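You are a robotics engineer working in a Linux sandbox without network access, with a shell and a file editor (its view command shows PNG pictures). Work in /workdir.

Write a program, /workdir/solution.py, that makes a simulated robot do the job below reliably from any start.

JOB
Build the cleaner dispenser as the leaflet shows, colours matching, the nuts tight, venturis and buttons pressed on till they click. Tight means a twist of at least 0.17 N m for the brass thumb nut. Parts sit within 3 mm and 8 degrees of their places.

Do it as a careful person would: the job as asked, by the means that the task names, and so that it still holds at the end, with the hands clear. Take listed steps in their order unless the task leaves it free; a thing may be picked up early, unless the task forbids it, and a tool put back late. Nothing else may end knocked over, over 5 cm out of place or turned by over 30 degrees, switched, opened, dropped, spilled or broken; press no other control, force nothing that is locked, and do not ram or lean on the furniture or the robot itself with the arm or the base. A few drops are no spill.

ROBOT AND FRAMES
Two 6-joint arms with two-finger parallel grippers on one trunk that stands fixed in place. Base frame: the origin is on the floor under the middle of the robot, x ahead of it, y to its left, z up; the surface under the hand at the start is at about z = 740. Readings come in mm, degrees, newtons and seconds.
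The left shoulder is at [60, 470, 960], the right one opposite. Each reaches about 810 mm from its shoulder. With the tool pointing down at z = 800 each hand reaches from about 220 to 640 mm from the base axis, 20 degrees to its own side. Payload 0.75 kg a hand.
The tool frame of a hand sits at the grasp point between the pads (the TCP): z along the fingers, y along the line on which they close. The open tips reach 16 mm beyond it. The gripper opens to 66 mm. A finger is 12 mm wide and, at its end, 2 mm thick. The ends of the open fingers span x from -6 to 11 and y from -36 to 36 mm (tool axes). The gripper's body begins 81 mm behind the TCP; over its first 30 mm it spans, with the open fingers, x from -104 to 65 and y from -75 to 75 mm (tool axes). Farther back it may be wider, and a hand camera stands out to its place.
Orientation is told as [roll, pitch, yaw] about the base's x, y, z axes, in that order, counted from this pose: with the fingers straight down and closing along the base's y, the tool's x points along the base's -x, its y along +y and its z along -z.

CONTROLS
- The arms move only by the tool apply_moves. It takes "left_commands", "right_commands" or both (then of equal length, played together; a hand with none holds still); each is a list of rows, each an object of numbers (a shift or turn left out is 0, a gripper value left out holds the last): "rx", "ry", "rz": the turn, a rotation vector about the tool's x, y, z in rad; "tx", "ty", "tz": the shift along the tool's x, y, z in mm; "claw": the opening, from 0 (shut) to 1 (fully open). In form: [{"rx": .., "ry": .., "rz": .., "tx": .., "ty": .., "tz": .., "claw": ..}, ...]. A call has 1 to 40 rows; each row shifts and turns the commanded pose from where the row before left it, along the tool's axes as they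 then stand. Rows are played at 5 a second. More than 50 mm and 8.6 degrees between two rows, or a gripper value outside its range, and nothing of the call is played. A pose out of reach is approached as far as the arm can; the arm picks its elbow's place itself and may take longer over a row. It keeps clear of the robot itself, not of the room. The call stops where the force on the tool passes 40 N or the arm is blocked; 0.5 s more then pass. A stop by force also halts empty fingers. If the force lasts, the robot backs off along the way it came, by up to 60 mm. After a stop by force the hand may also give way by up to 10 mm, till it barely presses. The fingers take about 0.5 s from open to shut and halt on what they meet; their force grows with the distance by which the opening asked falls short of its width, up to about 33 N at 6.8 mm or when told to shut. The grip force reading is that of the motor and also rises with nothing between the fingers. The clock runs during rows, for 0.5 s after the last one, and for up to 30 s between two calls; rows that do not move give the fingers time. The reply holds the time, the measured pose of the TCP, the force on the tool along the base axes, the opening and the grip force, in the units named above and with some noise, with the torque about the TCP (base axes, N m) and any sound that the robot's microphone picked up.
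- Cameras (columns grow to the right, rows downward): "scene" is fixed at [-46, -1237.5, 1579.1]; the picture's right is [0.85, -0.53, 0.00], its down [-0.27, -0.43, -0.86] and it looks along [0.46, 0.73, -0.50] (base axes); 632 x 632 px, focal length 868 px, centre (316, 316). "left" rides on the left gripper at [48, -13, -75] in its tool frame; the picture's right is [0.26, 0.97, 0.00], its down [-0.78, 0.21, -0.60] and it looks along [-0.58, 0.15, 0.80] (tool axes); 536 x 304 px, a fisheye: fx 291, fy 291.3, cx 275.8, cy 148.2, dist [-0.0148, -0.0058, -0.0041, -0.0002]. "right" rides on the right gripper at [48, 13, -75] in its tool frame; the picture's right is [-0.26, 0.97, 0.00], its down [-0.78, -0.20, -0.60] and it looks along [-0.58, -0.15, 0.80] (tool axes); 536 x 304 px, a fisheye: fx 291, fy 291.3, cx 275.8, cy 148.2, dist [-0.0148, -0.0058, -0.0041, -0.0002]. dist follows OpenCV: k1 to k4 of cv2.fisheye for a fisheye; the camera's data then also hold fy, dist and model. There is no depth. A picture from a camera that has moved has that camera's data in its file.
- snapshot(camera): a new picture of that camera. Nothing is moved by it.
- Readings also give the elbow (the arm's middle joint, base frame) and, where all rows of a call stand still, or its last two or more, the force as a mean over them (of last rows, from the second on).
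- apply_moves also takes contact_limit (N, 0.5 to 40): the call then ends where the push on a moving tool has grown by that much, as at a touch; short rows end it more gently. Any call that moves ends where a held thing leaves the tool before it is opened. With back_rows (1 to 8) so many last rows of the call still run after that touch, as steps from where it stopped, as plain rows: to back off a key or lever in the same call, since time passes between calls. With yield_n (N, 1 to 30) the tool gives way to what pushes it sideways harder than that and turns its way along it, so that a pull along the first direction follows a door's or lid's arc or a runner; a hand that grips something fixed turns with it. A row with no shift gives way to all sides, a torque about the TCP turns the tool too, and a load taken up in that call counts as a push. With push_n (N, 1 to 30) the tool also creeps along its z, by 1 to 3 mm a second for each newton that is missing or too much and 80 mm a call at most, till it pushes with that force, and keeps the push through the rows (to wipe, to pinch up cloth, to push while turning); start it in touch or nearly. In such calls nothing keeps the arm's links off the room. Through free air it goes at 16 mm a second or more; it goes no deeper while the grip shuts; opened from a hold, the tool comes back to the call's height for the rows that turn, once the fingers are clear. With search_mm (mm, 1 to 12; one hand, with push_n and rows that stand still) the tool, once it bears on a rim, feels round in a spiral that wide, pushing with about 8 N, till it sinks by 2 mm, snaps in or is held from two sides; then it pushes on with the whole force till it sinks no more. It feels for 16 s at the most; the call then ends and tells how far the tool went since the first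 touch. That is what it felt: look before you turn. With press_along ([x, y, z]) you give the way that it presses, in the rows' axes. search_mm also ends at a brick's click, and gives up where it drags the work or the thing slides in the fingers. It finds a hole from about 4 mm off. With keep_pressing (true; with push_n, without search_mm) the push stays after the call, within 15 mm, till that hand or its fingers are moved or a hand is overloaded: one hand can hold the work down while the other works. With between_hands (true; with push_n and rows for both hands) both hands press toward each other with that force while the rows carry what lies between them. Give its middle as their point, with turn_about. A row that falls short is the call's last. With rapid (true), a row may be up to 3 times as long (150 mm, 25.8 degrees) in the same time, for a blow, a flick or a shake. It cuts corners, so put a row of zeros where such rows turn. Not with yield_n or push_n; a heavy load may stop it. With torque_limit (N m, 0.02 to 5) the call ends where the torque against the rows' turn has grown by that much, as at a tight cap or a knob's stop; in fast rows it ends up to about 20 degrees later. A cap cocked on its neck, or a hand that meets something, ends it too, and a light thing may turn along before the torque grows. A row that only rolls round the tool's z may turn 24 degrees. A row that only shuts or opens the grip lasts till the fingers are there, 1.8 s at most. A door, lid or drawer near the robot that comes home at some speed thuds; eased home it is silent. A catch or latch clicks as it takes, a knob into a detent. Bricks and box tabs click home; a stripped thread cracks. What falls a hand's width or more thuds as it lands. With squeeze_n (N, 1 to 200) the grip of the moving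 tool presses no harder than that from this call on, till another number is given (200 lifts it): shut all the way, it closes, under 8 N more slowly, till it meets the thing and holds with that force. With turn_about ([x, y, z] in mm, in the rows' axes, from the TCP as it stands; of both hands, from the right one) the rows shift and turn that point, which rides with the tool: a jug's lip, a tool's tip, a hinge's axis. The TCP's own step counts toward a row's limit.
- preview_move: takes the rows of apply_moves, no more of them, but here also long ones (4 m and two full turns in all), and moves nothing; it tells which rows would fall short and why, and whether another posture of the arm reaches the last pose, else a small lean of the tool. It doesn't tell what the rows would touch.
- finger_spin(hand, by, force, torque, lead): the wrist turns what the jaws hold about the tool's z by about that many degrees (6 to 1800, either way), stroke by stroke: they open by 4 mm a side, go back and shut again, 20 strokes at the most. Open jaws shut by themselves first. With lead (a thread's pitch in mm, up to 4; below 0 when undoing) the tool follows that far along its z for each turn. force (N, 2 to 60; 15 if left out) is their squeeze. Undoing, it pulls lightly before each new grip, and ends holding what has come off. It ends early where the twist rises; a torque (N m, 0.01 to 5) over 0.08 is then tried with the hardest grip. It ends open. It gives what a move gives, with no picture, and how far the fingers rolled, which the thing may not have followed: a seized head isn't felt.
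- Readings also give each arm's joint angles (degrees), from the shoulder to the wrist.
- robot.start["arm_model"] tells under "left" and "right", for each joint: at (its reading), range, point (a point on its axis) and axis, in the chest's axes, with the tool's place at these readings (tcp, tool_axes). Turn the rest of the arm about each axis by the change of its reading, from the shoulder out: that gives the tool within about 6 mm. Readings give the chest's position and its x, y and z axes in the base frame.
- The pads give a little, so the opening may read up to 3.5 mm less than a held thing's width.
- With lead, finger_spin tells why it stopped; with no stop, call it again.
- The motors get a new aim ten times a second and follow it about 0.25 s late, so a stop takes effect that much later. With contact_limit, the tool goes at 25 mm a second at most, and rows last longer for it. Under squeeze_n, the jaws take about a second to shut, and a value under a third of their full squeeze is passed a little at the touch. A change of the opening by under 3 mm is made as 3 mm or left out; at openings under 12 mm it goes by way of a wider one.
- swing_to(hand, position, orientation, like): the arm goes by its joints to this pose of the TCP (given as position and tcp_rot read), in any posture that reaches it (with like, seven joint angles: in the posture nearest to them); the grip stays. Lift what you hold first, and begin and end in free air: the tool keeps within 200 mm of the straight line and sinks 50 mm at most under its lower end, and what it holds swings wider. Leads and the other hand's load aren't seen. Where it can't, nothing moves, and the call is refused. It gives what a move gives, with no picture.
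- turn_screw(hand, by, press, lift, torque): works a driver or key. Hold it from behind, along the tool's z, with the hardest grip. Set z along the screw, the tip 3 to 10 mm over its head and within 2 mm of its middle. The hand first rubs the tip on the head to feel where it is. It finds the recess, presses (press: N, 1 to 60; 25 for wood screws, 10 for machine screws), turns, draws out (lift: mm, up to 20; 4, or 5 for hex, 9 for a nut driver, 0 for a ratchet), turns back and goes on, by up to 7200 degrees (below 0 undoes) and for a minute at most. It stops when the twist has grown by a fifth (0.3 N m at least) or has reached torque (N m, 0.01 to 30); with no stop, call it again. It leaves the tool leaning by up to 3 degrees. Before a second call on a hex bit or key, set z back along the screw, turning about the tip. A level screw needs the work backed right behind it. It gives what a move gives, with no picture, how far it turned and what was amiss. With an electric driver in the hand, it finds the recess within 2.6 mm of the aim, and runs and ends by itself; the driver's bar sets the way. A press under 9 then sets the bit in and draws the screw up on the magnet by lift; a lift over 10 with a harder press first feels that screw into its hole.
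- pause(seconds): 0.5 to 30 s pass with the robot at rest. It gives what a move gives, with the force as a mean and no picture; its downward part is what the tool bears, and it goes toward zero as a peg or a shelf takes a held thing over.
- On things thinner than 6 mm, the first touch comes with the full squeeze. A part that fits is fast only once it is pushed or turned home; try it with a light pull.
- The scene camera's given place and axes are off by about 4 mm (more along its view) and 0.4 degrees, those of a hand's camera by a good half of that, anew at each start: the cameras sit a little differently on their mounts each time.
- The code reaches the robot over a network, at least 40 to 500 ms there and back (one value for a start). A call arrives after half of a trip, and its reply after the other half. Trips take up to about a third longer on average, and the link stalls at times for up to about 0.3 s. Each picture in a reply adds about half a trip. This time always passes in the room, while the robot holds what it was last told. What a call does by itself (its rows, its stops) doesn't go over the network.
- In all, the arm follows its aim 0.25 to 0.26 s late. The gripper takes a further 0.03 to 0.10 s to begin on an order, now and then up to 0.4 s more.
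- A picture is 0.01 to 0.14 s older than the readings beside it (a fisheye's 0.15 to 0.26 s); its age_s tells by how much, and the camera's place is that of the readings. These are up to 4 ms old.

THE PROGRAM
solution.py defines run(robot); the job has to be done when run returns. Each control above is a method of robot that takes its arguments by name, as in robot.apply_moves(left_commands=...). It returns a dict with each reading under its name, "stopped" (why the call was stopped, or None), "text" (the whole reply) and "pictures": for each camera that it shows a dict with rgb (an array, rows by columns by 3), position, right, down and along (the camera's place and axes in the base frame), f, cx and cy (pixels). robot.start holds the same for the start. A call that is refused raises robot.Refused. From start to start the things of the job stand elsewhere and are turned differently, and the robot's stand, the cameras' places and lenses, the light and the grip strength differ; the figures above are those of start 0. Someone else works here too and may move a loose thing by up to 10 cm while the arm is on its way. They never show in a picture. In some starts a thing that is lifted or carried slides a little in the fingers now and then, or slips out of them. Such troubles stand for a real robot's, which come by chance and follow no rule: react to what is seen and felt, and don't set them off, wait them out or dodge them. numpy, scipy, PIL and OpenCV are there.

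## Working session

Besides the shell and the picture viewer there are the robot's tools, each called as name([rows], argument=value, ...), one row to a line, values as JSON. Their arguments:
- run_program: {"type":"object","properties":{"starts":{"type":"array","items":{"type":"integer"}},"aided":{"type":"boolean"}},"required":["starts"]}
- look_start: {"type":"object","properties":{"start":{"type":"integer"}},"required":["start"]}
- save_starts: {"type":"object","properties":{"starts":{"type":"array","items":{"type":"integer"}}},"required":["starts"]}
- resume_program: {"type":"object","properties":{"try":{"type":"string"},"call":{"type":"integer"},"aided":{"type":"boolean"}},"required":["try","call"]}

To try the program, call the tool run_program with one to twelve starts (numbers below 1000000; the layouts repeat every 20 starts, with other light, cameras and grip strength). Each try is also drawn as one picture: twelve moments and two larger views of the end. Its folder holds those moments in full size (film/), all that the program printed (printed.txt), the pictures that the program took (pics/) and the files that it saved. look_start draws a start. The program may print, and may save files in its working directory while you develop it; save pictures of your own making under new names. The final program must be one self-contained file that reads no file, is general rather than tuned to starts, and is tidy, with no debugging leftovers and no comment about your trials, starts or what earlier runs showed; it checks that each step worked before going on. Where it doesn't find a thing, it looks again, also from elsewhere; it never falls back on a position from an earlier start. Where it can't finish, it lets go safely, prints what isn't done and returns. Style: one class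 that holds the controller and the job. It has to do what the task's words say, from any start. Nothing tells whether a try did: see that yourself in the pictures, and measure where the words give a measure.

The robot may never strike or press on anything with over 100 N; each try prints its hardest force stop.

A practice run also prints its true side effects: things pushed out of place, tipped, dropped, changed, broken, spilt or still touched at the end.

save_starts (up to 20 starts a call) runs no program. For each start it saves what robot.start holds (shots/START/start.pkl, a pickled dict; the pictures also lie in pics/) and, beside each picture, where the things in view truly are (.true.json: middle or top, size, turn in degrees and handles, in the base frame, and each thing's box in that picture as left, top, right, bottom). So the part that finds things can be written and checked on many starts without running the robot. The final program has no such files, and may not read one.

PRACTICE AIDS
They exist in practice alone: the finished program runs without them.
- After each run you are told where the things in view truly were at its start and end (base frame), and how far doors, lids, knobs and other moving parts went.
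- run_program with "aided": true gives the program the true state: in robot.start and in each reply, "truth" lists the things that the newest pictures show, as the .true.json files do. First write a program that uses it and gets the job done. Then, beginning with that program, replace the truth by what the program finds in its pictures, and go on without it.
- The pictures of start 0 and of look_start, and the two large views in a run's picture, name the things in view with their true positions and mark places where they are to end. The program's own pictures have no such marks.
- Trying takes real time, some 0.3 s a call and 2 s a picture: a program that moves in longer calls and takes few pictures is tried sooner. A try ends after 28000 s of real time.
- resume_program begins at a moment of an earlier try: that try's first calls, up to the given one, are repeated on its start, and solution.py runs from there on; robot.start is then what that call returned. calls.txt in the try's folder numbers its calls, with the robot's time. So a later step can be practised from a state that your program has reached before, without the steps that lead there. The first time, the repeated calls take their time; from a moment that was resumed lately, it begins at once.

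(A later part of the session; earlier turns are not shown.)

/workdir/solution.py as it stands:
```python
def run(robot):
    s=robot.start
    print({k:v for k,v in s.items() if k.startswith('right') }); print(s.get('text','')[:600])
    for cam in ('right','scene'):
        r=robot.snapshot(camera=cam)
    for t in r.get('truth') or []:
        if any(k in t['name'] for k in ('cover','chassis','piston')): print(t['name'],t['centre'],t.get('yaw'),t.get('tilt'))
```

```bash
cd /workdir; cp my/solution_062.py solution.py; cat src/f_sense.py
```

```text
    # ------------------------------------------------------------ keeping track

    def known(self):
        return [thing for thing in self.things if thing.frame is not None]

    def place_of(self, thing):
        """The pose of a thing, or of the tool of an arm, in the base frame."""
        if thing is None:
            return np.eye(4)
        return self.tool(thing) if is_among(thing, self.arms) else self.place_of(thing.holder) @ thing.frame

    def slopes_of(self, thing):
        """How a thing or a tool moves in the base frame with each of the unknowns."""
        slopes = np.zeros((6, len(self.doubt)))
        if thing is None:
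            return slopes
        own = slopes[:, thing.slot:]
        if is_among(thing, self.arms):
            _, axes, points = links(thing, thing.angles + thing.offsets)
            own[:, OFFSETS] = np.vstack([np.cross(points, axes).T, axes.T])
            own[:, STAND], own[:, PLAY] = adjoint(shift(*thing.shoulder)), adjoint(self.tool(thing))
            return slopes
        own[:, :6] = adjoint(self.place_of(thing.holder) @ shift(*thing.frame[:3, 3]))
        return slopes + self.slopes_of(thing.holder)

    def camera(self, arm):
        return self.tool(arm) @ arm.mount

    def put_down(self, thing, holder, frame, spread, about=None):
        """Notes where a thing is on its holder, and how unsure that is (mm and degrees, about a point)."""
        thing.holder, thing.frame = holder, frame
        own = slice(thing.slot, thing.slot + 6)
        lever = adjoint(shift(*(np.zeros(3) if about is None else about - frame[:3, 3])))
        self.doubt[own] = self.doubt[:, own] = 0
        self.doubt[own, own] = lever @ variances(spread) @ lever.T

    def lose(self, thing):
        if thing.frame is not None:
            thing.last, thing.holder, thing.frame = self.place_of(thing)[:3, 3], None, None

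    def loosen(self, thing, spread):
        own = slice(thing.slot, thing.slot + 6)
        self.doubt[own, own] += variances(spread)

    def correct(self, change):
        for arm in self.arms:
            own = change[arm.slot:]
            arm.offsets = arm.offsets + own[OFFSETS]
            arm.stand = shift(*arm.shoulder) @ twist_pose(own[STAND]) @ shift(*-arm.shoulder) @ arm.stand
            arm.mount, arm.play = arm.mount @ twist_pose(own[MOUNT]), arm.play @ twist_pose(own[PLAY])
        for thing in self.known():
            own = change[thing.slot:]
            thing.frame = pose(turn(own[3:6]) @ thing.frame[:3, :3], thing.frame[:3, 3] + own[:3])

    def absorb(self, slopes, prior, result, keep_doubt=False):
        """Takes a fitted outline into the estimate of the arms and the things."""
        shared = self.doubt @ slopes.T
        self.correct(shared @ np.linalg.solve(prior, result.twist))
        if not keep_doubt:
            weight = np.linalg.solve(np.eye(6) + result.information @ prior, result.information)
            self.doubt -= shared @ weight @ shared.T
            self.doubt = (self.doubt + self.doubt.T) / 2

    # ------------------------------------------------------------ looking

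    def look(self, arm):
        """A picture of the hand's camera, its fingers masked and its colours balanced on the table's."""
        view = make_view(self.call("snapshot", camera=arm.hand)["pictures"][arm.hand])
        view.arm, view.hidden = arm, finger_mask(view, inverse(arm.mount), arm.opening)
        view.balance = self.balance_of(view)
        view.paints = paints_in(view)
        return view

    def balance_of(self, view):
        """How the table's tone in a picture differs from its own. What has not the usual hue is not taken for table."""
        pixels = np.mgrid[8:view.size[0] - 8:12, 8:view.size[1] - 8:12].reshape(2, -1).T.astype(float)
        ground = self.on_level(view, pixels, TABLE)
        bare = is_shown(view, pixels) & (render(view, self.bodies(view), pixels, UP)[1] < 0) & on_table(ground)
        tones = tone(colours_at(view.rgb, pixels))[bare] - tone(np.array(COLOURS["table"]))
        if len(tones) > 40:
            view.arm.casts.append(np.median(tones, 0))
        usual = np.median(view.arm.casts, 0)
        tones = tones[np.linalg.norm((tones - usual)[:, 1:], axis=1) < 0.08]
        return np.median(tones, 0) if len(tones) > 40 else usual

    def on_level(self, view, pixels, height):
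        """Where the sight lines of pixels meet a level plane."""
        camera = self.camera(view.arm)
        lines = sight_lines(view, pixels) @ camera[:3, :3].T
        return camera[:3, 3] + lines * (camera[2, 3] - height) / np.maximum(-lines[..., 2:], 1e-3)

    def bodies(self, view):
        from_base = inverse(self.camera(view.arm))
        return [(thing.solid, from_base @ self.place_of(thing)) for thing in self.known()]

    def sight_slopes(self, view, thing):
        """How a thing moves before the camera with each of the unknowns."""
        slopes = adjoint(inverse(self.camera(view.arm))) @ (self.slopes_of(thing) - self.slopes_of(view.arm))
        slopes[:, view.arm.slot:][:, MOUNT] -= np.eye(6)
        return slopes

    def match(self, view, thing):
        """Fits a thing's outline in a picture, near where it is thought to be."""
        number = [other is thing for other in self.known()].index(True)
        bodies, slopes = self.bodies(view), self.sight_slopes(view, thing)
        lever = adjoint(bodies[number][1] @ shift(*thing.solid.middle))
        prior = slopes @ self.doubt @ slopes.T + lever @ variances(PICTURE_NOISE) @ lever.T
        group = [number] + [k for k, other in enumerate(self.known()) if other.holder is thing and other.fitted]
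        result = fit(view, bodies, group, self.camera(view.arm)[2, :3], prior)
        if result is None or result.surprise > 40:
            return None
        result.slopes, result.prior = slopes, prior
        result.moved = np.linalg.norm(np.linalg.solve(lever, result.twist) * [1, 1, 1, 200, 200, 200])
        return result

    def measure(self, view, thing, least=0.4, support=9):
        """Learns from a thing's outline in a picture. Gives the fit, or None if it was not seen."""
        if thing is self.cover:
            least += 0.13  # its long edges fit anywhere along it
        for first in (True, False):
            result = self.match(view, thing)
            if result is None or result.quality < least or result.support < support:
                return None
            again = first and result.moved > 6
            self.absorb(result.slopes, result.prior, result, keep_doubt=again)
            if not again:
                return result

    def remeasure(self, view, thing, spread):
        """Measures a thing that may have shifted by about so much; it is taken to have only where that fits better."""
        stayed, doubt = self.match(view, thing), self.doubt.copy()
        self.loosen(thing, spread)
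        shifted = self.match(view, thing)
        if shifted is None or shifted.quality < (1.15 * stayed.quality + 0.02 if stayed else 0.4):
            self.doubt = doubt
        return self.measure(view, thing)

    def measure_fingers(self, view):
        """Learns from the outline of both fingers how the camera sits on the hand."""
        def edges_at(move):
            return finger_edges(view, move @ inverse(arm.mount), arm.opening)

        arm = view.arm
        slopes = np.zeros((6, len(self.doubt)))
        slopes[:, arm.slot:][:, MOUNT] = -np.eye(6)
        prior = slopes @ self.doubt @ slopes.T + variances([0.1] * 3 + [0.03] * 3)
        view.hidden = np.zeros_like(view.hidden)
        depths = np.outer((0, -1.5, 1.5, -3, 3), prior[2] / np.sqrt(prior[2, 2]))
        results = [fit_outline(view, edges_at, prior, depth) for depth in depths]
        result = max(filter(None, results), key=lambda result: result.quality, default=None)
        if result is not None and result.quality > 0.65:
            self.absorb(slopes, prior, result)
        view.hidden = finger_mask(view, inverse(arm.mount), arm.opening)

    # ------------------------------------------------------------ finding

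    def spot_chassis(self, view):
        """Tries the chassis on each pair of its coloured labels or rings."""
        marks = {colour: [middle for _, middle in blobs_in(view.paints[colour] & ~view.hidden, 15)]
                 for _, colour, _ in CHANNELS}
        rows = (LABEL_ROW, PLATE_TOP), (VALVE_ROW, VALVE_TOP)
        from_base, guesses = inverse(self.camera(view.arm)), []
        for (start, first, _), (end, second, _) in combinations(CHANNELS, 2):
            for ends, (row, height) in product(product(marks[first], marks[second]), rows):
                a, b = self.on_level(view, np.array(ends), TABLE + height)
                if abs(np.linalg.norm(b - a) / (end - start) - 1) < 0.2 and on_table(a):
                    frame = standing(*(a + b)[:2] / 2, heading(b - a)) @ shift(-(start + end) / 2, -row, 0)
                    mask = (silhouette(view, self.chassis.solid, from_base @ frame) > 0) & ~view.hidden
                    guesses.append(((mask & view.paints["steel"]).sum() / (mask.sum() + 1000), frame))
        before = self.chassis.frame, self.doubt.copy()
        for _, frame in sorted(guesses, key=lambda guess: -guess[0])[:3]:
            self.put_down(self.chassis, None, frame, [15, 15, 0.1, 0.05, 0.05, 5])
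            if self.measure(view, self.chassis, 0.55, 80):
                return True
        self.chassis.frame, self.doubt = before
        return False

    def find_chassis(self, arm):
        """Finds the chassis afresh, looking first where it last was, or else straight ahead."""
        near = STRAIGHT_AHEAD if self.chassis.frame is None else carry(self.chassis.frame, [0, -20, 0])
        first_looks = [(near, angles) for angles in ((0, 0), (10, 30), (10, -30))]
        for point, angles in first_looks + list(self.survey_spots(arm)):
            view = self.look_at(arm, point, 320, *angles)
            self.measure_fingers(view)
            if self.spot_chassis(view):
                return
        raise RuntimeError("the chassis is not to be seen")

    def covered(self, view, things, paint=None):
        from_base = inverse(self.camera(view.arm))
        return sum((silhouette(view, thing.solid, from_base @ self.place_of(thing), paint) for thing in things),
                   np.zeros(view.hidden.shape)) > 0

    def is_near(self, view, frame):
        return np.linalg.norm((frame - self.camera(view.arm))[:3, 3]) < 430

    def share_in_sight(self, view, thing, frame):
        return is_shown(view, project(view, carry(inverse(self.camera(view.arm)) @ frame, thing.solid.skin)), 0).mean()

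    def lay_on_blob(self, view, thing, rest, blob, middle, unsure):
        """The pose in which a resting thing's silhouette best fills a patch of its colour, and how well (0 to 1)."""
        from_base = inverse(self.camera(view.arm))
        centre = carry(rest, thing.solid.middle)

        def lay(pixel, yaw):
            x, y, _ = self.on_level(view, pixel, TABLE + centre[2])
            frame = standing(x, y, yaw) @ shift(-centre[0], -centre[1], 0) @ rest
            return frame, silhouette(view, thing.solid, from_base @ frame)

        frame, mask = lay(middle, 45)
        if not (0.3 < blob.sum() / (mask.sum() + 1) < 3 and on_table(frame[:3, 3]) and self.is_near(view, frame)):
            return None, 0.0
        evidence = np.where(blob, 1, np.where(unsure, 0, -1)).astype(np.float32)
        period = 180 if thing.kind in ("cover", "rack") else 360
        yaws = [0] if thing.kind in ROUND_KINDS and abs(rest[2, 2]) > 0.5 else np.arange(0, period, period / 24)
        for step in (period / 72, period / 216, 0):
            tries = [best_overlap(evidence, lay(middle, yaw)[1]) + (yaw,) for yaw in yaws]
            move, _, yaw = max(tries, key=lambda one: one[1])
            middle, yaws = middle + move, [yaw] if len(yaws) == 1 else yaw + step * np.arange(-1, 2)
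        frame, mask = lay(middle, yaw)
        shown = (mask > 0) & (blob | ~unsure)
        whole = min(1.0, self.share_in_sight(view, thing, frame) / 0.8, shown.sum() / (0.6 * mask.sum() + 1))
        return frame, whole * (shown & blob).sum() / (shown | blob).sum()

    def spot_parts(self, view):
        """Looks for the missing things in the patches of their colours that nothing known accounts for."""
        brink = grown(np.pad(view.hidden[1:-1, 1:-1], 1, constant_values=True), 2)
        state = "tumbled" if self.upset else "loose"
        for colour in dict.fromkeys(thing.colour for thing in self.things[1:] if thing.frame is None):
            paint, known = paint_of(colour), self.known()
            taken = view.hidden | grown(self.covered(view, known, paint), 3)
            unsure = taken | self.covered(view, known) | sum(view.paints[name] for name in [*HUES, colour]).astype(bool)
            rivals = {thing.kind: solid_of(thing.kind, thing.colour, state) for thing in self.things[1:]
                      if thing.colour == colour or paint_of(thing.colour) == paint != "plain"}
            for blob, middle in blobs_in(view.paints[colour] & ~taken, 40):
                guesses = []
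                for kind, solid in rivals.items():
                    if kind in ROUND_KINDS and (blob & brink).any():
                        continue
                    like = SimpleNamespace(kind=kind, solid=solid)
                    for rest in [shift(0, 0, 3 * (kind == "tip"))] + self.upset * TUMBLED.get(kind, []):
                        frame, overlap = self.lay_on_blob(view, like, rest, blob, middle, unsure)
                        if overlap > 0.55:
                            guesses.append((overlap * self.try_pose(view, like, frame)[0], frame, kind))
                if guesses:
                    _, frame, kind = max(guesses, key=lambda guess: guess[0])
                    self.adopt(view, kind, paint, frame)

    def supports(self):
        return [thing for thing in (self.chassis, self.rack, self.cover) if thing.frame is not None]

    def is_buried(self, thing, frame):
        """Whether a part on the table would be under the chassis, the cover or the rack."""
        for support in self.supports() if thing.kind in TUMBLED else ():
            off = carry(inverse(self.place_of(support)) @ frame, thing.solid.middle) - support.solid.centre[0]
            if (np.abs(off) < support.solid.half[0])[:2].all():
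                return not (support is self.rack and thing.kind == "tip" and is_upright(frame))
        return False

    def spot_perched(self, view, thing):
        """Looks for a missing part on top of the chassis, the cover or the rack, where it may lie any way."""
        area, paint = self.covered(view, self.supports()) & ~view.hidden, paint_of(thing.colour)
        others = [other for other in self.known() if paint != "plain" or not is_among(other, self.supports())]
        taken = view.hidden | grown(self.covered(view, others, paint), 2)
        patches = standing_out(view, area & ~taken) if paint == "plain" else view.paints[thing.colour]
        like, tries = SimpleNamespace(kind=thing.kind, solid=solid_of(thing.kind, thing.colour, "tumbled")), []
        for blob, middle in blobs_in(patches & ~taken, 120):
            for height, degrees in product((22, 42), PERCHES[thing.kind]) if area[blob].mean() > 0.3 else ():
                rest = lying(degrees, height) @ shift(*-like.solid.middle)
                frame, overlap = self.lay_on_blob(view, like, rest, blob, middle, taken)
                if overlap > 0.35:
                    tries.append(self.try_pose(view, like, frame))
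        if tries:
            eye, dice = self.camera(view.arm)[:3, 3], np.random.default_rng(0)
            for choice in range(PERCH_TRIES, 0, -1):
                tries.sort(key=lambda one: -one[0])
                _, frame = tries[dice.integers(min(len(tries), 1 + choice // 12))]
                tries.append(self.try_pose(view, like, jolted(like, frame, eye, dice)))
            _, frame = max(tries, key=lambda one: one[0])
            if is_perched(like, frame):
                self.accept(view, thing, frame, 0.62)

    def try_pose(self, view, thing, frame):
        """How well a thing near a pose fits the picture's edges and how many it explains; and the pose that fits."""
        camera = self.camera(view.arm)
        lever = adjoint(inverse(camera) @ shift(*carry(frame, thing.solid.middle)))
        prior = lever @ variances(resting_spread(thing, frame)) @ lever.T
        result = fit(view, [(thing.solid, inverse(camera) @ frame)] + self.bodies(view), [0], camera[2, :3], prior)
        if result is None:
            return 0.0, frame
        score = result.quality * result.support ** (0.75 * self.upset)
        return score, camera @ twist_pose(result.twist) @ inverse(camera) @ frame

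    def adopt(self, view, kind, paint, frame):
        """Takes what was seen for a missing thing of its kind; the rack is known by the tips in it."""
        if kind == "rack":
            around = grown(silhouette(view, self.rack.solid, inverse(self.camera(view.arm)) @ frame), 4)
            if not any((view.paints[tip] & around).sum() > 20 for _, _, tip in CHANNELS):
                return
        for thing in self.things:
            if thing.frame is None and thing.kind == kind and paint_of(thing.colour) == paint:
                return None if self.is_buried(thing, frame) else self.accept(view, thing, frame, 0.5)

    def accept(self, view, thing, frame, least):
        """Notes where a missing thing is, if its outline fits there well enough."""
        thing.solid = solid_of(thing.kind, thing.colour, "loose" if is_upright(frame) else "tumbled")
        self.put_down(thing, None, frame, resting_spread(thing, frame), carry(frame, thing.solid.middle))
        if not self.measure(view, thing, least):
            thing.frame = None
        elif thing.kind == "button" and self.upset and is_reversed(view, inverse(self.camera(view.arm)) @ thing.frame):
            frame = frame @ lying(180, 17.5)
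            self.put_down(thing, None, frame, resting_spread(thing, frame), carry(frame, thing.solid.middle))
            self.measure(view, thing, least)

    def share_shown(self, view, thing):
        """The share of a thing's place in a picture that has its colour; not a number if too little is in sight."""
        others = [other for other in self.known() if not is_among(other, (thing, thing.holder, self.rack))]
        due = self.covered(view, [thing])
        free = due & ~view.hidden & ~self.covered(view, [] if thing.holder is view.arm else others)
        return view.paints[thing.colour][free].mean() if free.sum() > max(50, 0.4 * due.sum()) else np.nan

    def review(self, view, *measured, needed=False):
        """Forgets the loose things that are gone, measures the given ones and looks for those that are missing."""
        for thing in self.known():
            if thing.holder is None and thing is not self.chassis and self.is_near(view, thing.frame):
                if self.share_in_sight(view, thing, thing.frame) > 0.7 and self.share_shown(view, thing) < 0.2:
                    self.lose(thing)
        for thing in measured:
            if thing.frame is not None and not self.measure(view, thing) and needed:
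                self.lose(thing)
        self.spot_parts(view)

    def look_at(self, arm, point, distance, *angles):
        tool = viewpoint(arm, np.asarray(point, float), distance, *angles)
        self.travel(arm, tool, None if arm.held else FULL_OPENING)
        return self.look(arm)

    def survey_spots(self, arm):
        """Points of the table to look at, and how to turn the hand; later rounds look from elsewhere."""
        for angles in ((0, 0), (15, 35), (15, -35)):
            for x, y in TABLE_SIDES[arm.hand] + [(330, 0), (520, 0), (280, 250 * arm.side)] * any(angles):
                yield (x, y, TABLE), angles

    def calibrate(self, arm, views):
        """Learns from the chassis and the fingers how an arm and its camera truly stand."""
        self.take_turn(arm)
        for distance, tilt, swerve, spin in views:
            view = self.look_at(arm, carry(self.chassis.frame, 20 * UP), distance, tilt, swerve * arm.side, spin)
            self.measure_fingers(view)
            if not self.measure(view, self.chassis, 0.5, 60) and not self.spot_chassis(view):
                self.find_chassis(arm)

    def survey(self, arm, wanted, at_least=0):
        """Looks over an arm's side of the table till the wanted things are found."""
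        for number, (point, angles) in enumerate(self.survey_spots(arm)):
            if number >= at_least and all(thing.frame is not None for thing in wanted):
                return
            self.upset |= number > 10
            on_the_table = [thing for thing in self.known() if thing.holder is None]
            self.review(self.look_at(arm, point, 280, *angles), *on_the_table)
```

```bash
cd /workdir; cat src/h_handle.py src/g_plan.py
```

```text
    # ------------------------------------------------------------ handling

    def persist(self, step, *arguments):
        """Does a step, taking it up again after each setback; where an arm met its limits, farther from them."""
        margin = 0.0
        for tries_left in range(7, -1, -1):
            self.left.margin = self.right.margin = margin
            try:
                return step(*arguments)
            except Exception as setback:
                print(f"setback: {setback}")
                margin += 5 * ("out of reach" in str(setback))
                self.recover()
                if not tries_left:
                    raise

    def recover(self):
        """Notes what has slipped from the fingers and lifts the hands off the work."""
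        self.call("pause", seconds=0.5)
        for arm in self.arms:
            if arm.held and arm.opening < 3:
                self.lose(arm.held)
                arm.held, self.upset = None, True
            tool = self.tool(arm)
            if tool[2, 3] < TABLE + 110:
                self.glide(arm, shift(0, 0, 25) @ tool, step=15)

    def travel(self, arm, goal, opening=None):
        """Goes up, across and down to a pose, only as high as the things on the way ask for."""
        start, obstacles, load = self.tool(arm), self.obstacles(), arm.held
        width = max(arm.opening, opening or 0)
        angles = self.angles_for(arm, goal, upright_angles(arm, goal))
        corners = [start, goal]
        if abs(angles[5] - arm.angles[5]) > np.radians(120):
            corners.insert(1, links(arm, (angles + arm.angles) / 2 + arm.offsets)[0])
        for level in range(25, 130, 20) if load else (115,):
            raised_corners = []
            for tool in corners:
                low = lowest_point(tool, width)
                if load:
                    low = min(low, carry(tool @ load.frame, load.solid.skin)[:, 2].min())
                raised_corners.append(shift(0, 0, max(0.0, TABLE + level - low)) @ tool)
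            path = [tool for ends in zip(raised_corners, raised_corners[1:]) for tool in between(*ends, 15, 6)]
            if all(self.gaps(tool, width, obstacles, load).min() > 14 for tool in path):
                break
        waypoints = [tool for tool in raised_corners if not any(np.allclose(tool, end) for end in (start, goal))]
        insist(self.glide(arm, *waypoints, goal, rest=2, opening=opening))

    def approach(self, arm, goal, at, opening=None):
        """Travels to a pose in free air, and learns there how the joints lag."""
        self.travel(arm, self.lead_in(arm, goal, at), opening)
        insist(self.settle(arm, goal, learning=0.85))

    def park(self, arm):
        self.travel(arm, arm.parked, FULL_OPENING)

    def arm_for(self, thing):
        return self.left if thing.kind in LEFT_HAND_KINDS else self.right

    def take_turn(self, arm):
        """Sends the other arm out of the way."""
        other = self.arms[arm is self.left]
        if np.linalg.norm(self.miss(other, other.parked, PAD)) > 40:
            self.park(other)

    def search(self, thing):
        """Looks for a missing thing around where it last was, all over the table, and closely over the chassis."""
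        arm = self.arm_for(thing) if thing.last is None else self.arms[bool(thing.last[1] < 0)]
        if thing.last is not None:
            self.search_around(thing, thing.last, (200, 15, 0), (320, 10, 30), (320, 10, -30))
        for looker in (arm, self.arms[arm is self.left]):
            if thing.frame is None:
                self.take_turn(looker)
                self.survey(looker, [thing])
        for x, y in product((-34, 34, -102, 102), (-15, 60)):
            self.search_around(thing, carry(self.chassis.frame, [x, y, 0]), (200, 8, 0))

    def search_around(self, thing, point, *looks):
        """Looks at a point of the table from some distances and sides, till a missing thing is found."""
        arm = self.arms[bool(point[1] < 0)]
        for look in looks:
            if thing.frame is None:
                self.take_turn(arm)
                view = self.look_at(arm, np.r_[point[:2], TABLE], *look)
                self.review(view, self.chassis)
                if thing.frame is None and self.upset and thing.kind in PERCHES:
                    self.spot_perched(view, thing)
                    self.confirm(arm, thing)

    def confirm(self, arm, thing):
        """Measures a perched part from both sides, and forgets it unless it is seen there."""
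        for swerve in (35, -35):
            if thing.frame is not None:
                view = self.look_at(arm, carry(thing.frame, thing.solid.middle), 200, 12, swerve)
                self.measure(view, self.chassis)
                if not self.remeasure(view, thing, [3, 3, 5, 5, 5, 5]):
                    self.lose(thing)

    def seek(self, thing):
        """Finds a thing if it is missing. How one lies that may have tumbled is told from a second, close look."""
        if thing.frame is None:
            self.search(thing)
            if self.upset and thing.frame is not None and not is_perched(thing, thing.frame):
                self.lose(thing)
                self.search(thing)
        if thing.frame is None:
            for other in self.known():
                if other.holder is None and paint_of(other.colour) == paint_of(thing.colour) != "plain":
                    self.lose(other)
            raise RuntimeError(f"a {thing.kind} is not to be found")

    def pick(self, arm, thing, grasp):
        """Takes a thing after a last look at it."""
        expected = self.place_of(thing)
        self.approach(arm, hover_over(expected @ grasp.frame), PAD, room_for(grasp.width))
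        self.loosen(thing, resting_spread(thing, expected) * np.array([0.5, 0.5, 0, 0.5, 0.5, 0.4]))
        self.review(self.look(arm), thing, needed=True)
        require(thing.frame is not None and distance_between(expected, self.place_of(thing), [1] * 3 + [50] * 3) < 12,
                f"the {thing.kind} is not where it was")
        self.align(arm, self.place_of(thing) @ grasp.frame, PAD, 1.5)
        frame = inverse(self.tool(arm)) @ self.place_of(thing)
        self.set_fingers(arm, 0)
        if not -4.5 < arm.opening - grasp.width < 2:
            self.set_fingers(arm, room_for(grasp.width))
            self.lose(thing)
            raise RuntimeError(f"the fingers did not close on the {thing.kind}")
        point = carry(frame, grasp.point)
        across = frame[:3, :3] @ grasp.frame[:3, 1] if grasp.flat else unit([0, 1, 0] - frame[1, 2] * frame[:3, 2])
        axes = turn(np.cross(across, [0, 1, 0])) @ frame[:3, :3]
        arm.held, arm.grasp = thing, grasp
        spin = 2.5 if thing.kind not in ROUND_KINDS and not grasp.flat else 0.4
        centred = pose(axes, point * [1, 0, 1] - axes @ grasp.point)
        self.put_down(thing, arm, centred, [0.8, 0.25, 0.8, spin, 2, spin], point)

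    def let_go(self, arm, holder, frame, spread):
        """Opens the fingers, notes where the thing should now be and lifts the hand off it."""
        thing, arm.held = arm.held, None
        self.put_down(thing, holder, frame, spread, carry(frame, thing.solid.middle))
        self.set_fingers(arm, room_for(arm.grasp.width))
        self.lift_off(arm)

    def lift_off(self, arm):
        tool = self.tool(arm)
        self.glide(arm, shift(0, 0, 12) @ tool, hover_over(tool), step=15, rest=2)

    def inspect(self, arm):
        """Looks at how the held thing sits, which may have slid."""
        view = self.look(arm)
        seen = self.remeasure(view, arm.held, [3, 0.3, 3, 1, 8, 1 if arm.grasp.flat else 6])
        return view, seen or self.remeasure(view, arm.held, [6, 0.5, 6, 3, 20, 10])

    def set_down(self, arm, place):
        """Puts the held thing on the table."""
        thing, place = arm.held, self.turned_to_suit(arm, place)
        self.approach(arm, shift(0, 0, 22) @ place @ inverse(thing.frame), PAD)
        self.inspect(arm)
        goal = place @ inverse(thing.frame)
        self.align(arm, raised(arm, goal, 4, PAD), PAD, 2.0)
        self.settle(arm, shift(0, 0, -0.5) @ goal)
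        frame = levelled(self.place_of(thing))
        self.let_go(arm, None, frame, resting_spread(thing, frame))
        if place[2, 2] > 0.9999:
            self.review(self.look(arm), thing)
        else:
            self.lose(thing)

    def lay_down(self, arm):
        """Frees a hand of what it holds."""
        thing, obstacles = arm.held, self.obstacles()
        self.take_turn(arm)
        for rest in (np.eye(4), self.place_of(thing)):
            for place in self.free_places(thing, rest):
                if self.best_release(arm, thing, thing.frame, place, arm.grasp.width, obstacles)[0] < np.inf:
                    return self.set_down(arm, place)
        raise RuntimeError(f"no place for the {thing.kind}")

    def shift_part(self, arm, thing, grasp, place):
        self.take_turn(arm)
        self.pick(arm, thing, grasp)
        self.set_down(arm, place)

    def move_aside(self, thing, avoid=(), handy=lambda place: True):
        """Sets a thing, or a neighbour that hems it in, on a free place clear of some points; or rakes it nearer."""
        for mover in [thing] + self.in_the_way(carry(self.place_of(thing), thing.solid.skin), 25, thing):
            places = self.free_places(mover, mover.frame, avoid)
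            places, usual = list(islice(filter(handy, places) if mover is thing else places, 15)), self.arm_for(mover)
            for arm, place in product((usual, self.arms[usual is self.left]), places):
                grasp = self.choose_grasp(arm, mover, place)
                if grasp:
                    return self.shift_part(arm, mover, grasp, place)
        arm = self.arms[bool(self.place_of(thing)[1, 3] < 0)]
        inward = (arm.shoulder - self.place_of(thing)[:3, 3]) * [1, 1, 0]
        if not is_upright(thing.frame) and np.linalg.norm(inward) > REACH - 20:
            return self.rake(arm, thing, 55 * unit(inward))
        self.lose(thing)
        raise RuntimeError(f"no way to move the {thing.kind}")

    def make_handy(self, thing, goal, suits):
        """Brings a part that can't be taken to its goal as it lies one step nearer to that."""
        arm, here = self.arm_for(thing), self.place_of(thing)
        if is_perched(thing, here):
            return self.move_aside(thing)
        if is_upright(here):
            return self.move_aside(thing, handy=lambda place: self.choose_grasp(arm, thing, goal, suits, here=place))
        grasp = self.choose_roll(arm, thing, here)
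        if grasp:
            return self.shift_part(arm, thing, grasp, grasp.end)
        nudges = [shift(x, y, 0) for x, y in product((-10, 10), repeat=2)]
        self.move_aside(thing, handy=lambda place: all(self.choose_roll(arm, thing, nudge @ place) for nudge in nudges))
    # ------------------------------------------------------------ planning

    def obstacles(self, without=()):
        return [obstacle(thing.solid, self.place_of(thing)) for thing in self.known()
                if not is_among(thing.holder, self.arms) and not is_among(thing, without)]

    def gaps(self, tool, opening, obstacles, load=None):
        """How near the hand, with its load, comes to the table and to each obstacle."""
        gaps, from_base = [lowest_point(tool, opening) - TABLE], inverse(tool)
        for points, middle, extent in obstacles:
            if np.linalg.norm(middle - tool[:3, 3]) < extent + 170:
                points = carry(from_base, points)
                gaps.append(hand_gap(points, opening))
                if load is not None:
                    gaps.append(box_gap(carry(inverse(load.frame), points), load.solid))
        return np.array(gaps)

    def pose_cost(self, arm, tool, width, obstacles):
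        """How awkward and how tight a pose is for gripping or letting go."""
        cost = strain(arm, tool)
        if cost < np.inf:
            gaps = self.gaps(tool, room_for(width), obstacles)
            cost += np.inf if gaps.min() < 0.4 else (np.maximum(6 - gaps, 0) ** 2).sum() / 5
        return cost

    def best_release(self, arm, thing, frame, goal, width, obstacles):
        """The cost and the turn with which a thing, held like this, is best put in a place."""
        places = alike(thing, goal)
        options = [(self.pose_cost(arm, place @ inverse(frame), width, obstacles), place) for place in places]
        return min(options, key=lambda option: option[0])

    def turned_to_suit(self, arm, goal):
        """A place for the held thing, turned so that the hand reaches it as the thing sits, or as it was meant to."""
        for frame in (arm.held.frame, inverse(arm.grasp.frame)):
            cost, place = self.best_release(arm, arm.held, frame, goal, arm.grasp.width, self.obstacles())
            if cost < np.inf:
                return place
        raise RuntimeError(f"the place of the {arm.held.kind} is out of reach")

    def choose_grasp(self, arm, thing, goal, suits=None, without=(), here=None):
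        """The best grasp for taking a thing to a goal, or None."""
        here = self.place_of(thing) if here is None else here
        later = self.obstacles([thing, *without])
        now, releases, best = later + [obstacle(thing.solid, here)], {}, None
        for number, grasp in enumerate(grasps_of(thing, here)):
            if suits and not suits(arm, grasp):
                continue
            if strain(arm, here @ grasp.frame) + grasp.cost >= (best.cost if best else np.inf):
                continue
            key = (grasp.tilt, grasp.flat) if thing.kind in ROUND_KINDS else number
            if key not in releases:
                releases[key] = self.best_release(arm, thing, inverse(grasp.frame), goal, grasp.width, later)[0]
            grasp.cost += releases[key] + self.pose_cost(arm, here @ grasp.frame, grasp.width, now)
            if grasp.cost < (best.cost if best else np.inf):
                best = grasp
        return best

    def choose_roll(self, arm, thing, here):
        """The best grasp for rolling a tumbled part upright where it lies, with the pose that it ends in; or None."""
        later = self.obstacles([thing])
        now, best = later + [obstacle(thing.solid, here)], None
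        roll = np.radians(88 if thing.kind == "tip" else 80)
        for grasp in tumbled_grasps(thing, here):
            axes = turn(-roll * np.sign(grasp.tilt) * (here @ grasp.frame)[:3, 1]) @ here[:3, :3]
            grasp.end = resting(thing.solid, axes, grasp.point, carry(here, grasp.point))
            grasp.cost = self.pose_cost(arm, grasp.end @ grasp.frame, grasp.width, later)
            if grasp.cost < np.inf and grasp.end[2, 2] > here[2, 2] + 0.5:
                grasp.cost += self.pose_cost(arm, here @ grasp.frame, grasp.width, now)
                if grasp.cost < (best.cost if best else np.inf):
                    best = grasp
        return best

    def free_places(self, thing, rest, avoid=()):
        """Handy poses on the table for a thing that rests like this, clear of the others and of some points."""
        turns = [about_z(-90)] if is_upright(rest) else [about_z(yaw) @ rest[:3, :3] for yaw in range(0, 360, 30)]
        poses = [resting(thing.solid, axes, thing.solid.middle, np.zeros(2)) for axes in turns]
        footprint = np.vstack([carry(frame, thing.solid.skin) for frame in poses])[::7 * len(poses), :2]
        points = np.vstack([points for points, _, _ in self.obstacles([thing])] + [np.reshape(avoid, (-1, 3))])
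        spots = np.mgrid[290:640:15, -600:420:15].reshape(2, -1).T
        room = cKDTree(points[:, :2]).query(spots[:, None] + footprint, distance_upper_bound=60)[0].min(1)
        away = np.linalg.norm(spots - self.arm_for(thing).shoulder[:2], axis=1)
        cost = np.linalg.norm(spots - self.place_of(thing)[:2, 3], axis=1) / 6 - np.minimum(room, 45)
        cost[(room < 18) | (away < 380) | (away > REACH - 20)] = np.inf
        while cost.min() < np.inf:
            best = spots[cost.argmin()]
            cost[np.linalg.norm(spots - best, axis=1) < 40] = np.inf
            yield from (shift(*best, 0) @ frame for frame in poses)
```

```bash
cd /workdir; cat src/i_job.py src/j_fit.py
```

```text
    # ------------------------------------------------------------ making room

    def loose_parts(self):
        return [thing for thing in self.known() if thing.holder is None and thing.kind not in ("chassis", "rack")]

    def in_the_way(self, zone, margin, mover):
        tree = cKDTree(zone)
        return [thing for thing in self.loose_parts()
                if thing is not mover and tree.query(carry(thing.frame, thing.solid.skin))[0].min() < margin]

    def clear_way(self, zone, margin, mover):
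        """Puts aside whatever stands near the points that a thing, or a hand, is to pass."""
        for arm in self.arms:
            if arm.held:
                self.lay_down(arm)
        for _ in self.things:
            for thing in self.things:
                if thing is not self.rack:
                    self.seek(thing)
            blockers = self.in_the_way(zone, margin, mover)
            if not blockers:
                return
            self.move_aside(min(blockers, key=lambda blocker: blocker.frame[0, 3]), zone)
        raise RuntimeError(f"no room for the {mover.kind}")

    def draw_chassis_near(self):
        """Drags the chassis, stretch by stretch, to where both arms reach it from above."""
        chassis, goal = self.chassis, BUILD_PLACE
        for attempt in range(7):
            if slide_between(chassis.frame, goal) < 5 + 2 * attempt:
                return
            stop, holds = self.plan_drag(goal)
            hands = np.vstack([carry(grasp.frame, HAND_SKIN) for _, grasp in holds])
            self.clear_way(np.vstack([swept(chassis.solid.skin, chassis.frame, goal),
                                      swept(hands[hands[:, 2] < 85], chassis.frame, stop)]), 16, chassis)
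            self.take_turn(holds[0][0])
            try:
                self.drag_chassis([(arm, self.grip_chassis(arm, grasp)) for arm, grasp in holds], stop)
            finally:
                self.release_chassis([arm for arm, _ in holds])
        raise RuntimeError("the chassis does not come to its place")

    def plan_drag(self, goal):
        """The chassis's next stop, and its holds: both hands on the posts, or else one on the middle valve."""
        for arms, longest in ((self.arms, 165), (self.arms, 100), ([self.right], 70), ([self.left], 70)):
            stop = partway(self.chassis.frame, goal, 1 / np.ceil(slide_between(self.chassis.frame, goal) / longest))
            suits = on_own_post if len(arms) == 2 else on_valve
            grasps = [self.choose_grasp(arm, self.chassis, stop, suits, self.loose_parts()) for arm in arms]
            if None not in grasps:
                return stop, list(zip(arms, grasps))
        raise RuntimeError("no way to take the chassis")

    def grip_chassis(self, arm, grasp):
        """Gives the pose of the tool on the chassis, once the fingers have closed."""
        chassis = self.chassis
        self.approach(arm, shift(0, 0, 15) @ hover_over(chassis.frame @ grasp.frame), PAD, room_for(grasp.width))
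        require(self.remeasure(self.look(arm), chassis, [6, 6, 0, 0, 0, 2]), "the chassis is not where it was")
        self.align(arm, chassis.frame @ grasp.frame @ shift(-2, 0, 0), PAD, 1.5)
        self.set_fingers(arm, 0)
        require(abs(arm.opening - grasp.width) <= 3, "the fingers did not close on the chassis")
        return inverse(chassis.frame) @ self.tool(arm)

    def release_chassis(self, arms):
        for arm in arms:
            self.relax(arm)
            self.set_fingers(arm, room_for(max(arm.opening, POST_WIDTH)))
        for arm in arms:
            self.lift_off(arm)
        self.take_turn(arms[0])
        self.find_chassis(arms[0])

    def drag_chassis(self, grips, goal):
        """Pulls, harder and harder, till the chassis has come as far as a goal."""
        def way_left():
            return np.ravel([((goal - self.chassis.frame) @ grip)[:3, 3] for _, grip in grips])

        way = unit(way_left())
        for force in np.divide(DRAGGING_FORCES, len(grips)):
            stopped = self.play_together([(arm, self.dragging_aims(arm, grip, goal, force)) for arm, grip in grips])
            first, last = (carry(self.tool(arm) @ inverse(grip), [x, VALVE_ROW, 0])
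                           for (arm, grip), x in zip((grips[0], grips[-1]), STUDS))
            self.chassis.frame = standing(*(first + last)[:2] / 2, heading(last - first)) @ shift(0, -VALVE_ROW, 0)
            if stopped or way_left() @ way < 6:
                return

    def dragging_aims(self, arm, grip, goal, force):
        way, angles, aims = ((goal - self.chassis.frame) @ grip)[:3, 3], arm.angles, []
        pull = force * way / max(np.linalg.norm(way), 8)
        for share in np.linspace(0, 1, 3 + int(slide_between(self.chassis.frame, goal) / 10))[1:]:
            before, angles = angles, self.angles_for(arm, partway(self.chassis.frame, goal, share) @ grip, angles)
            aims.append(aim_for(arm, angles, sense_of(angles - before), pull))
        return aims

    def draw_cover_near(self):
        """Draws the cover in till it can be taken from above."""
        arm, cover = self.right, self.cover
        self.lose(cover)
        for _ in range(6):
            self.seek(cover)
            inward = (arm.shoulder - cover.frame[:3, 3]) * [1, 1, 0]
            away = np.linalg.norm(inward)
            if away < REACH - 8:
                return self.clear_way(carry(cover.frame, cover.solid.skin), 12, cover)
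            across = cover.frame[:3, 1] * np.sign(cover.frame[:3, 1] @ inward)
            hooked = away < HOOKING_REACH - arm.margin and angle_between(across, inward) < 45
            pull = (away - REACH + 20) * across if hooked else 55 * unit(inward)
            zone = swept(cover.solid.skin, cover.frame, shift(*pull) @ cover.frame)
            self.clear_way(zone, 18 if hooked else 30, cover)
            self.rake(arm, cover, pull, hooked)
        raise RuntimeError("the cover does not come within reach")

    def rake(self, arm, thing, pull, hooked=False):
        """Slides a thing over the table, with the open fingers hooked behind it or the shut ones pressed on its top."""
        def touch(share, tilt):
            middle, radius = carry(thing.frame, thing.solid.middle), thing.solid.high[1]
            if hooked:
                point = middle - 2.5 * UP - (radius + 8 * (not share) + 10 * np.tan(np.radians(tilt + 11))) * unit(pull)
            else:
                point = middle + (middle[2] - TABLE) * UP + 12 * (thing is self.cover) * unit(pull)
            return pose(leaning(heading(-pull), tilt), point + share * pull) @ shift(*-FINGER_HEEL)

        first, last = (min(range(8, 61, 2), key=lambda tilt: strain(arm, touch(share, tilt))) for share in (0, 1))
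        require(strain(arm, touch(0, first)) < np.inf, f"the {thing.kind} is too far away")
        self.take_turn(arm)
        self.approach(arm, raised(arm, touch(0, first), 30, FINGER_HEEL), FINGER_HEEL, FULL_OPENING * hooked)
        self.loosen(thing, [1.5, 1.5, 0, 0, 0, 1])
        self.review(self.look(arm), thing, needed=True)
        require(thing.frame is not None, f"the {thing.kind} is not where it was")
        self.align(arm, shift(0, 0, 0 if hooked else 3) @ touch(0, first), FINGER_HEEL, 2.5)
        path = [touch(share, first + share * (last - first)) for share in np.linspace(0, 1, 5)]
        self.glide(arm, *path, step=10, rest=3, force=(not hooked) * RAKING_FORCE * (0.4 * unit(pull) - UP))
        self.glide(arm, shift(*25 * UP - 8 * unit(pull)) @ self.tool(arm), step=10)
        thing.frame = shift(*pull) @ thing.frame
        self.lose(thing)

    def get_ready(self):
        for arm in self.arms:
            self.relax(arm)
            self.park(arm)
        self.find_chassis(self.left)
        for arm in self.arms:
            self.calibrate(arm, CALIBRATION_VIEWS)
            self.survey(arm, [thing for thing in self.things if self.arm_for(thing) is arm], 3)

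    # ------------------------------------------------------------ fitting

    def off_seat(self, thing, seat):
        """Where a thing is, counted from its seat on the chassis."""
        return inverse(self.chassis.frame @ seat) @ self.place_of(thing)

    def over_seat(self, arm, seat, height):
        """The pose of the tool with the held thing so high over its seat."""
        thing = arm.held
        level = min(height, SEATS["cover"][1] - 4 - seat[2, 3] if thing is self.cover else 0)
        tool = self.chassis.frame @ seat @ shift(0, 0, level) @ inverse(thing.frame)
        return raised(arm, tool, height - level, thing.frame[:3, 3])

    def check_chassis(self, view):
        if not self.remeasure(view, self.chassis, [6, 6, 0, 0, 0, 2]):
            self.find_chassis(view.arm)
            raise RuntimeError("the chassis has moved")

    def height_over(self, arm, seat):
        return self.off_seat(arm.held, seat)[2, 3]

    def feel_in(self, arm):
        """Lets the held thing, which bears on a rim, feel around for its opening."""
        self.play_aims(arm, [], rest=3, push_n=8, search_mm=4, press_along=(-self.tool(arm)[2, :3]).tolist())
        self.relax(arm)

    def offer(self, arm, seat):
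        """Lets the held thing down till it has entered its place. Gives the seat, turned to suit."""
        thing = arm.held
        entry = SEATS[thing.kind][1] - seat[2, 3]
        seat = inverse(self.chassis.frame) @ self.turned_to_suit(arm, self.chassis.frame @ seat)
        self.approach(arm, self.over_seat(arm, seat, entry + 9), thing.frame[:3, 3])
        for attempt, (x, y) in enumerate(TRIAL_SHIFTS):
            view, seen = self.inspect(arm)
            require(seen or self.share_shown(view, thing) > 0.75, f"the {thing.kind} is not to be seen in the fingers")
            self.check_chassis(view)
            trial = shift(x, y, 0) @ shift(*ENTRY_SHIFTS.get(thing.kind, (0, 0)), 0) @ seat
            self.align(arm, self.over_seat(arm, trial, entry + 3), thing.frame[:3, 3], 0.7)
            insist(self.settle(arm, self.over_seat(arm, trial, entry - 6)))
            if self.height_over(arm, seat) > entry - 2.5 and (attempt or thing.kind == "venturi"):
                self.feel_in(arm)
            *aside, height = self.off_seat(thing, seat)[:3, 3]
            if height < entry - 2.5 and np.hypot(*aside) < 6:
                return seat
            self.glide(arm, shift(0, 0, 10) @ self.tool(arm), step=6)
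        raise RuntimeError(f"the {thing.kind} does not enter its place")

    def lower(self, arm, seat):
        """Lets the held thing down to its seat in short steps, feeling its way where it catches."""
        catches = 0
        while catches < 4:
            goal = max(self.height_over(arm, seat) - 9, -1.5)
            insist(self.settle(arm, self.over_seat(arm, seat, goal)))
            height = self.height_over(arm, seat)
            if goal == -1.5 and height < (6 if arm.held.kind in PRESS_POINTS else 2.3):
                return
            if height > goal + 3.5:
                catches += 1
                self.feel_in(arm)
        raise RuntimeError(f"the {arm.held.kind} does not go down")

    def press_home(self, arm):
        """Presses down, harder and harder, till it clicks."""
        angles = arm.angles
        for force in PRESSING_FORCES[:3] if arm.held else PRESSING_FORCES:
            if self.has_clicked() or self.swing(arm, pressing_aim(arm, angles, force)):
                break

    def press_on_top(self, thing):
        """Presses on a part with the fingertips of the handier arm."""
        height, opening, azimuths = PRESS_POINTS[thing.kind]
        obstacles = self.obstacles([thing])

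        def touch(azimuth, tilt, above):
            top = levelled(self.place_of(thing), self.place_of(thing)[2, 3] + height + above)
            return top @ pose(leaning(azimuth, tilt), [0, 0, 0]) @ shift(*-FINGERTIP)

        options = [(self.pose_cost(arm, touch(*way, 0), opening - 13, obstacles) + way[1] / 2, arm, way)
                   for arm in self.arms for way in product(azimuths, range(0, 25, 4))]
        cost, arm, way = min(options, key=lambda option: option[0])
        require(cost < np.inf, f"no way to press the {thing.kind}")
        self.take_turn(arm)
        self.approach(arm, raised(arm, touch(*way, 0), 25, FINGERTIP), FINGERTIP, opening)
        view = self.look(arm)
        self.check_chassis(view)
        self.measure(view, thing)
        self.align(arm, raised(arm, touch(*way, 0), 14, FINGERTIP), FINGERTIP, 1.0)
        insist(self.settle(arm, raised(arm, touch(*way, 0), -3, FINGERTIP)))
        self.press_home(arm)
        self.relax(arm)
        self.lift_off(arm)

    def has_clicked(self):
        sounds = [line for line in self.heard.splitlines() if line.startswith("heard")]
        return any("snap" in sound or "click" in sound for sound in sounds)

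    def leave_seated(self, arm, seat):
        """Lets go of a thing on its seat and looks whether it sits there."""
        thing = arm.held
        self.relax(arm)
        self.let_go(arm, self.chassis, seat, [0.7, 0.7, 0.5, 1, 1, 0.1 if thing.kind in ROUND_KINDS else 1])
        thing.solid = solid_of(thing.kind, thing.colour, "seated")
        for swerve in (0, 35, -35):
            point = carry(self.chassis.frame, seat[:3, 3])
            view = self.look_at(arm, point, 150, 5, swerve) if swerve else self.look(arm)
            self.measure(view, self.chassis)
            if thing.kind == "piston":
                seen = self.share_shown(view, thing) > 0.6
            else:
                seen = self.remeasure(view, thing, [2, 2, 5, 6, 6, 0])
            off = self.off_seat(thing, seat)
            thing.seated = bool(seen) and np.linalg.norm(off[:3, 3]) < 2.5 and angle_between(off[:3, 2], UP) < 6
            if thing.seated:
                return
        thing.solid = solid_of(thing.kind, thing.colour)
        if not self.remeasure(view, thing, [5, 5, 12, 12, 12, 5]):
            self.lose(thing)
            self.upset = True
        raise RuntimeError(f"the {thing.kind} does not sit in its place")

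    def fetch(self, arm, parts, seat):
        """Takes up the handiest of some parts, or the one that lies amiss on the chassis."""
        if parts[0] is self.cover and self.cover.holder is None:
            self.draw_cover_near()
        goal = self.chassis.frame @ seat
        easiest = self.choose_grasp(arm, parts[0], goal, for_fitting(60), here=goal)
        require(easiest, f"no way to set the {parts[0].kind} in")
        suits = for_fitting(max(MOST_TILT.get(parts[0].kind, 48), easiest.tilt))
        for _ in range(7):
            for thing in parts:
                self.seek(thing)
            near = [thing for thing in parts if is_perched(thing, self.place_of(thing))] or list(parts)
            near.sort(key=lambda thing: self.place_of(thing)[0, 3])
            options = [(thing, self.choose_grasp(arm, thing, goal, suits)) for thing in near]
            thing, grasp = min(options, key=lambda option: option[1].cost if option[1] else np.inf)
            if grasp:
                self.take_turn(arm)
                return self.pick(arm, thing, grasp)
            self.make_handy(thing, goal, suits)
        raise RuntimeError(f"no way to take the {thing.kind}")

    def seat_for(self, kind, x):
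        """Where a part is set on the chassis."""
        if kind == "tip":
            ports = [carry(thing.frame, 32 * UP) for thing in self.things if thing.kind == "venturi"]
            return shift(*min(ports, key=lambda port: abs(port[0] - x))[:2], SEATS[kind][0])
        row = VENTURI_ROW if kind == "venturi" else VALVE_ROW
        return shift(x, row, SEATS[kind][0] + THREAD_LENGTH * (kind == "nut"))

    def seat_part(self, parts, seat):
        """Brings one of some like parts to its seat."""
        arm = self.arm_for(parts[0])
        if arm.held and (arm.held.kind != "tip" or not arm.grasp.fits or arm.margin):
            self.lay_down(arm)
        if not arm.held:
            self.fetch(arm, parts, seat)
        self.heard = ""
        seat = self.offer(arm, seat)
        self.lower(arm, seat)
        if arm.held.kind in PRESS_POINTS and arm.grasp.tilt < 10:
            self.press_home(arm)
        self.leave_seated(arm, seat)

    def install(self, kind, colour, x):
        """One step of the leaflet."""
        parts = [thing for thing in self.things if (thing.kind, thing.colour) == (kind, colour) and not thing.fitted]
        if not self.cover.fitted and slide_between(self.chassis.frame, BUILD_PLACE) > 14:
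            self.draw_chassis_near()
        if not any(thing.seated for thing in parts):
            self.seat_part(parts, self.seat_for(kind, x))
        thing = max(parts, key=lambda thing: thing.seated)
        if kind in PRESS_POINTS and not self.has_clicked():
            self.press_on_top(thing)
            require(self.has_clicked(), f"the {kind} has not clicked")
        if kind == "nut":
            self.tighten(thing)
        thing.fitted = True
```

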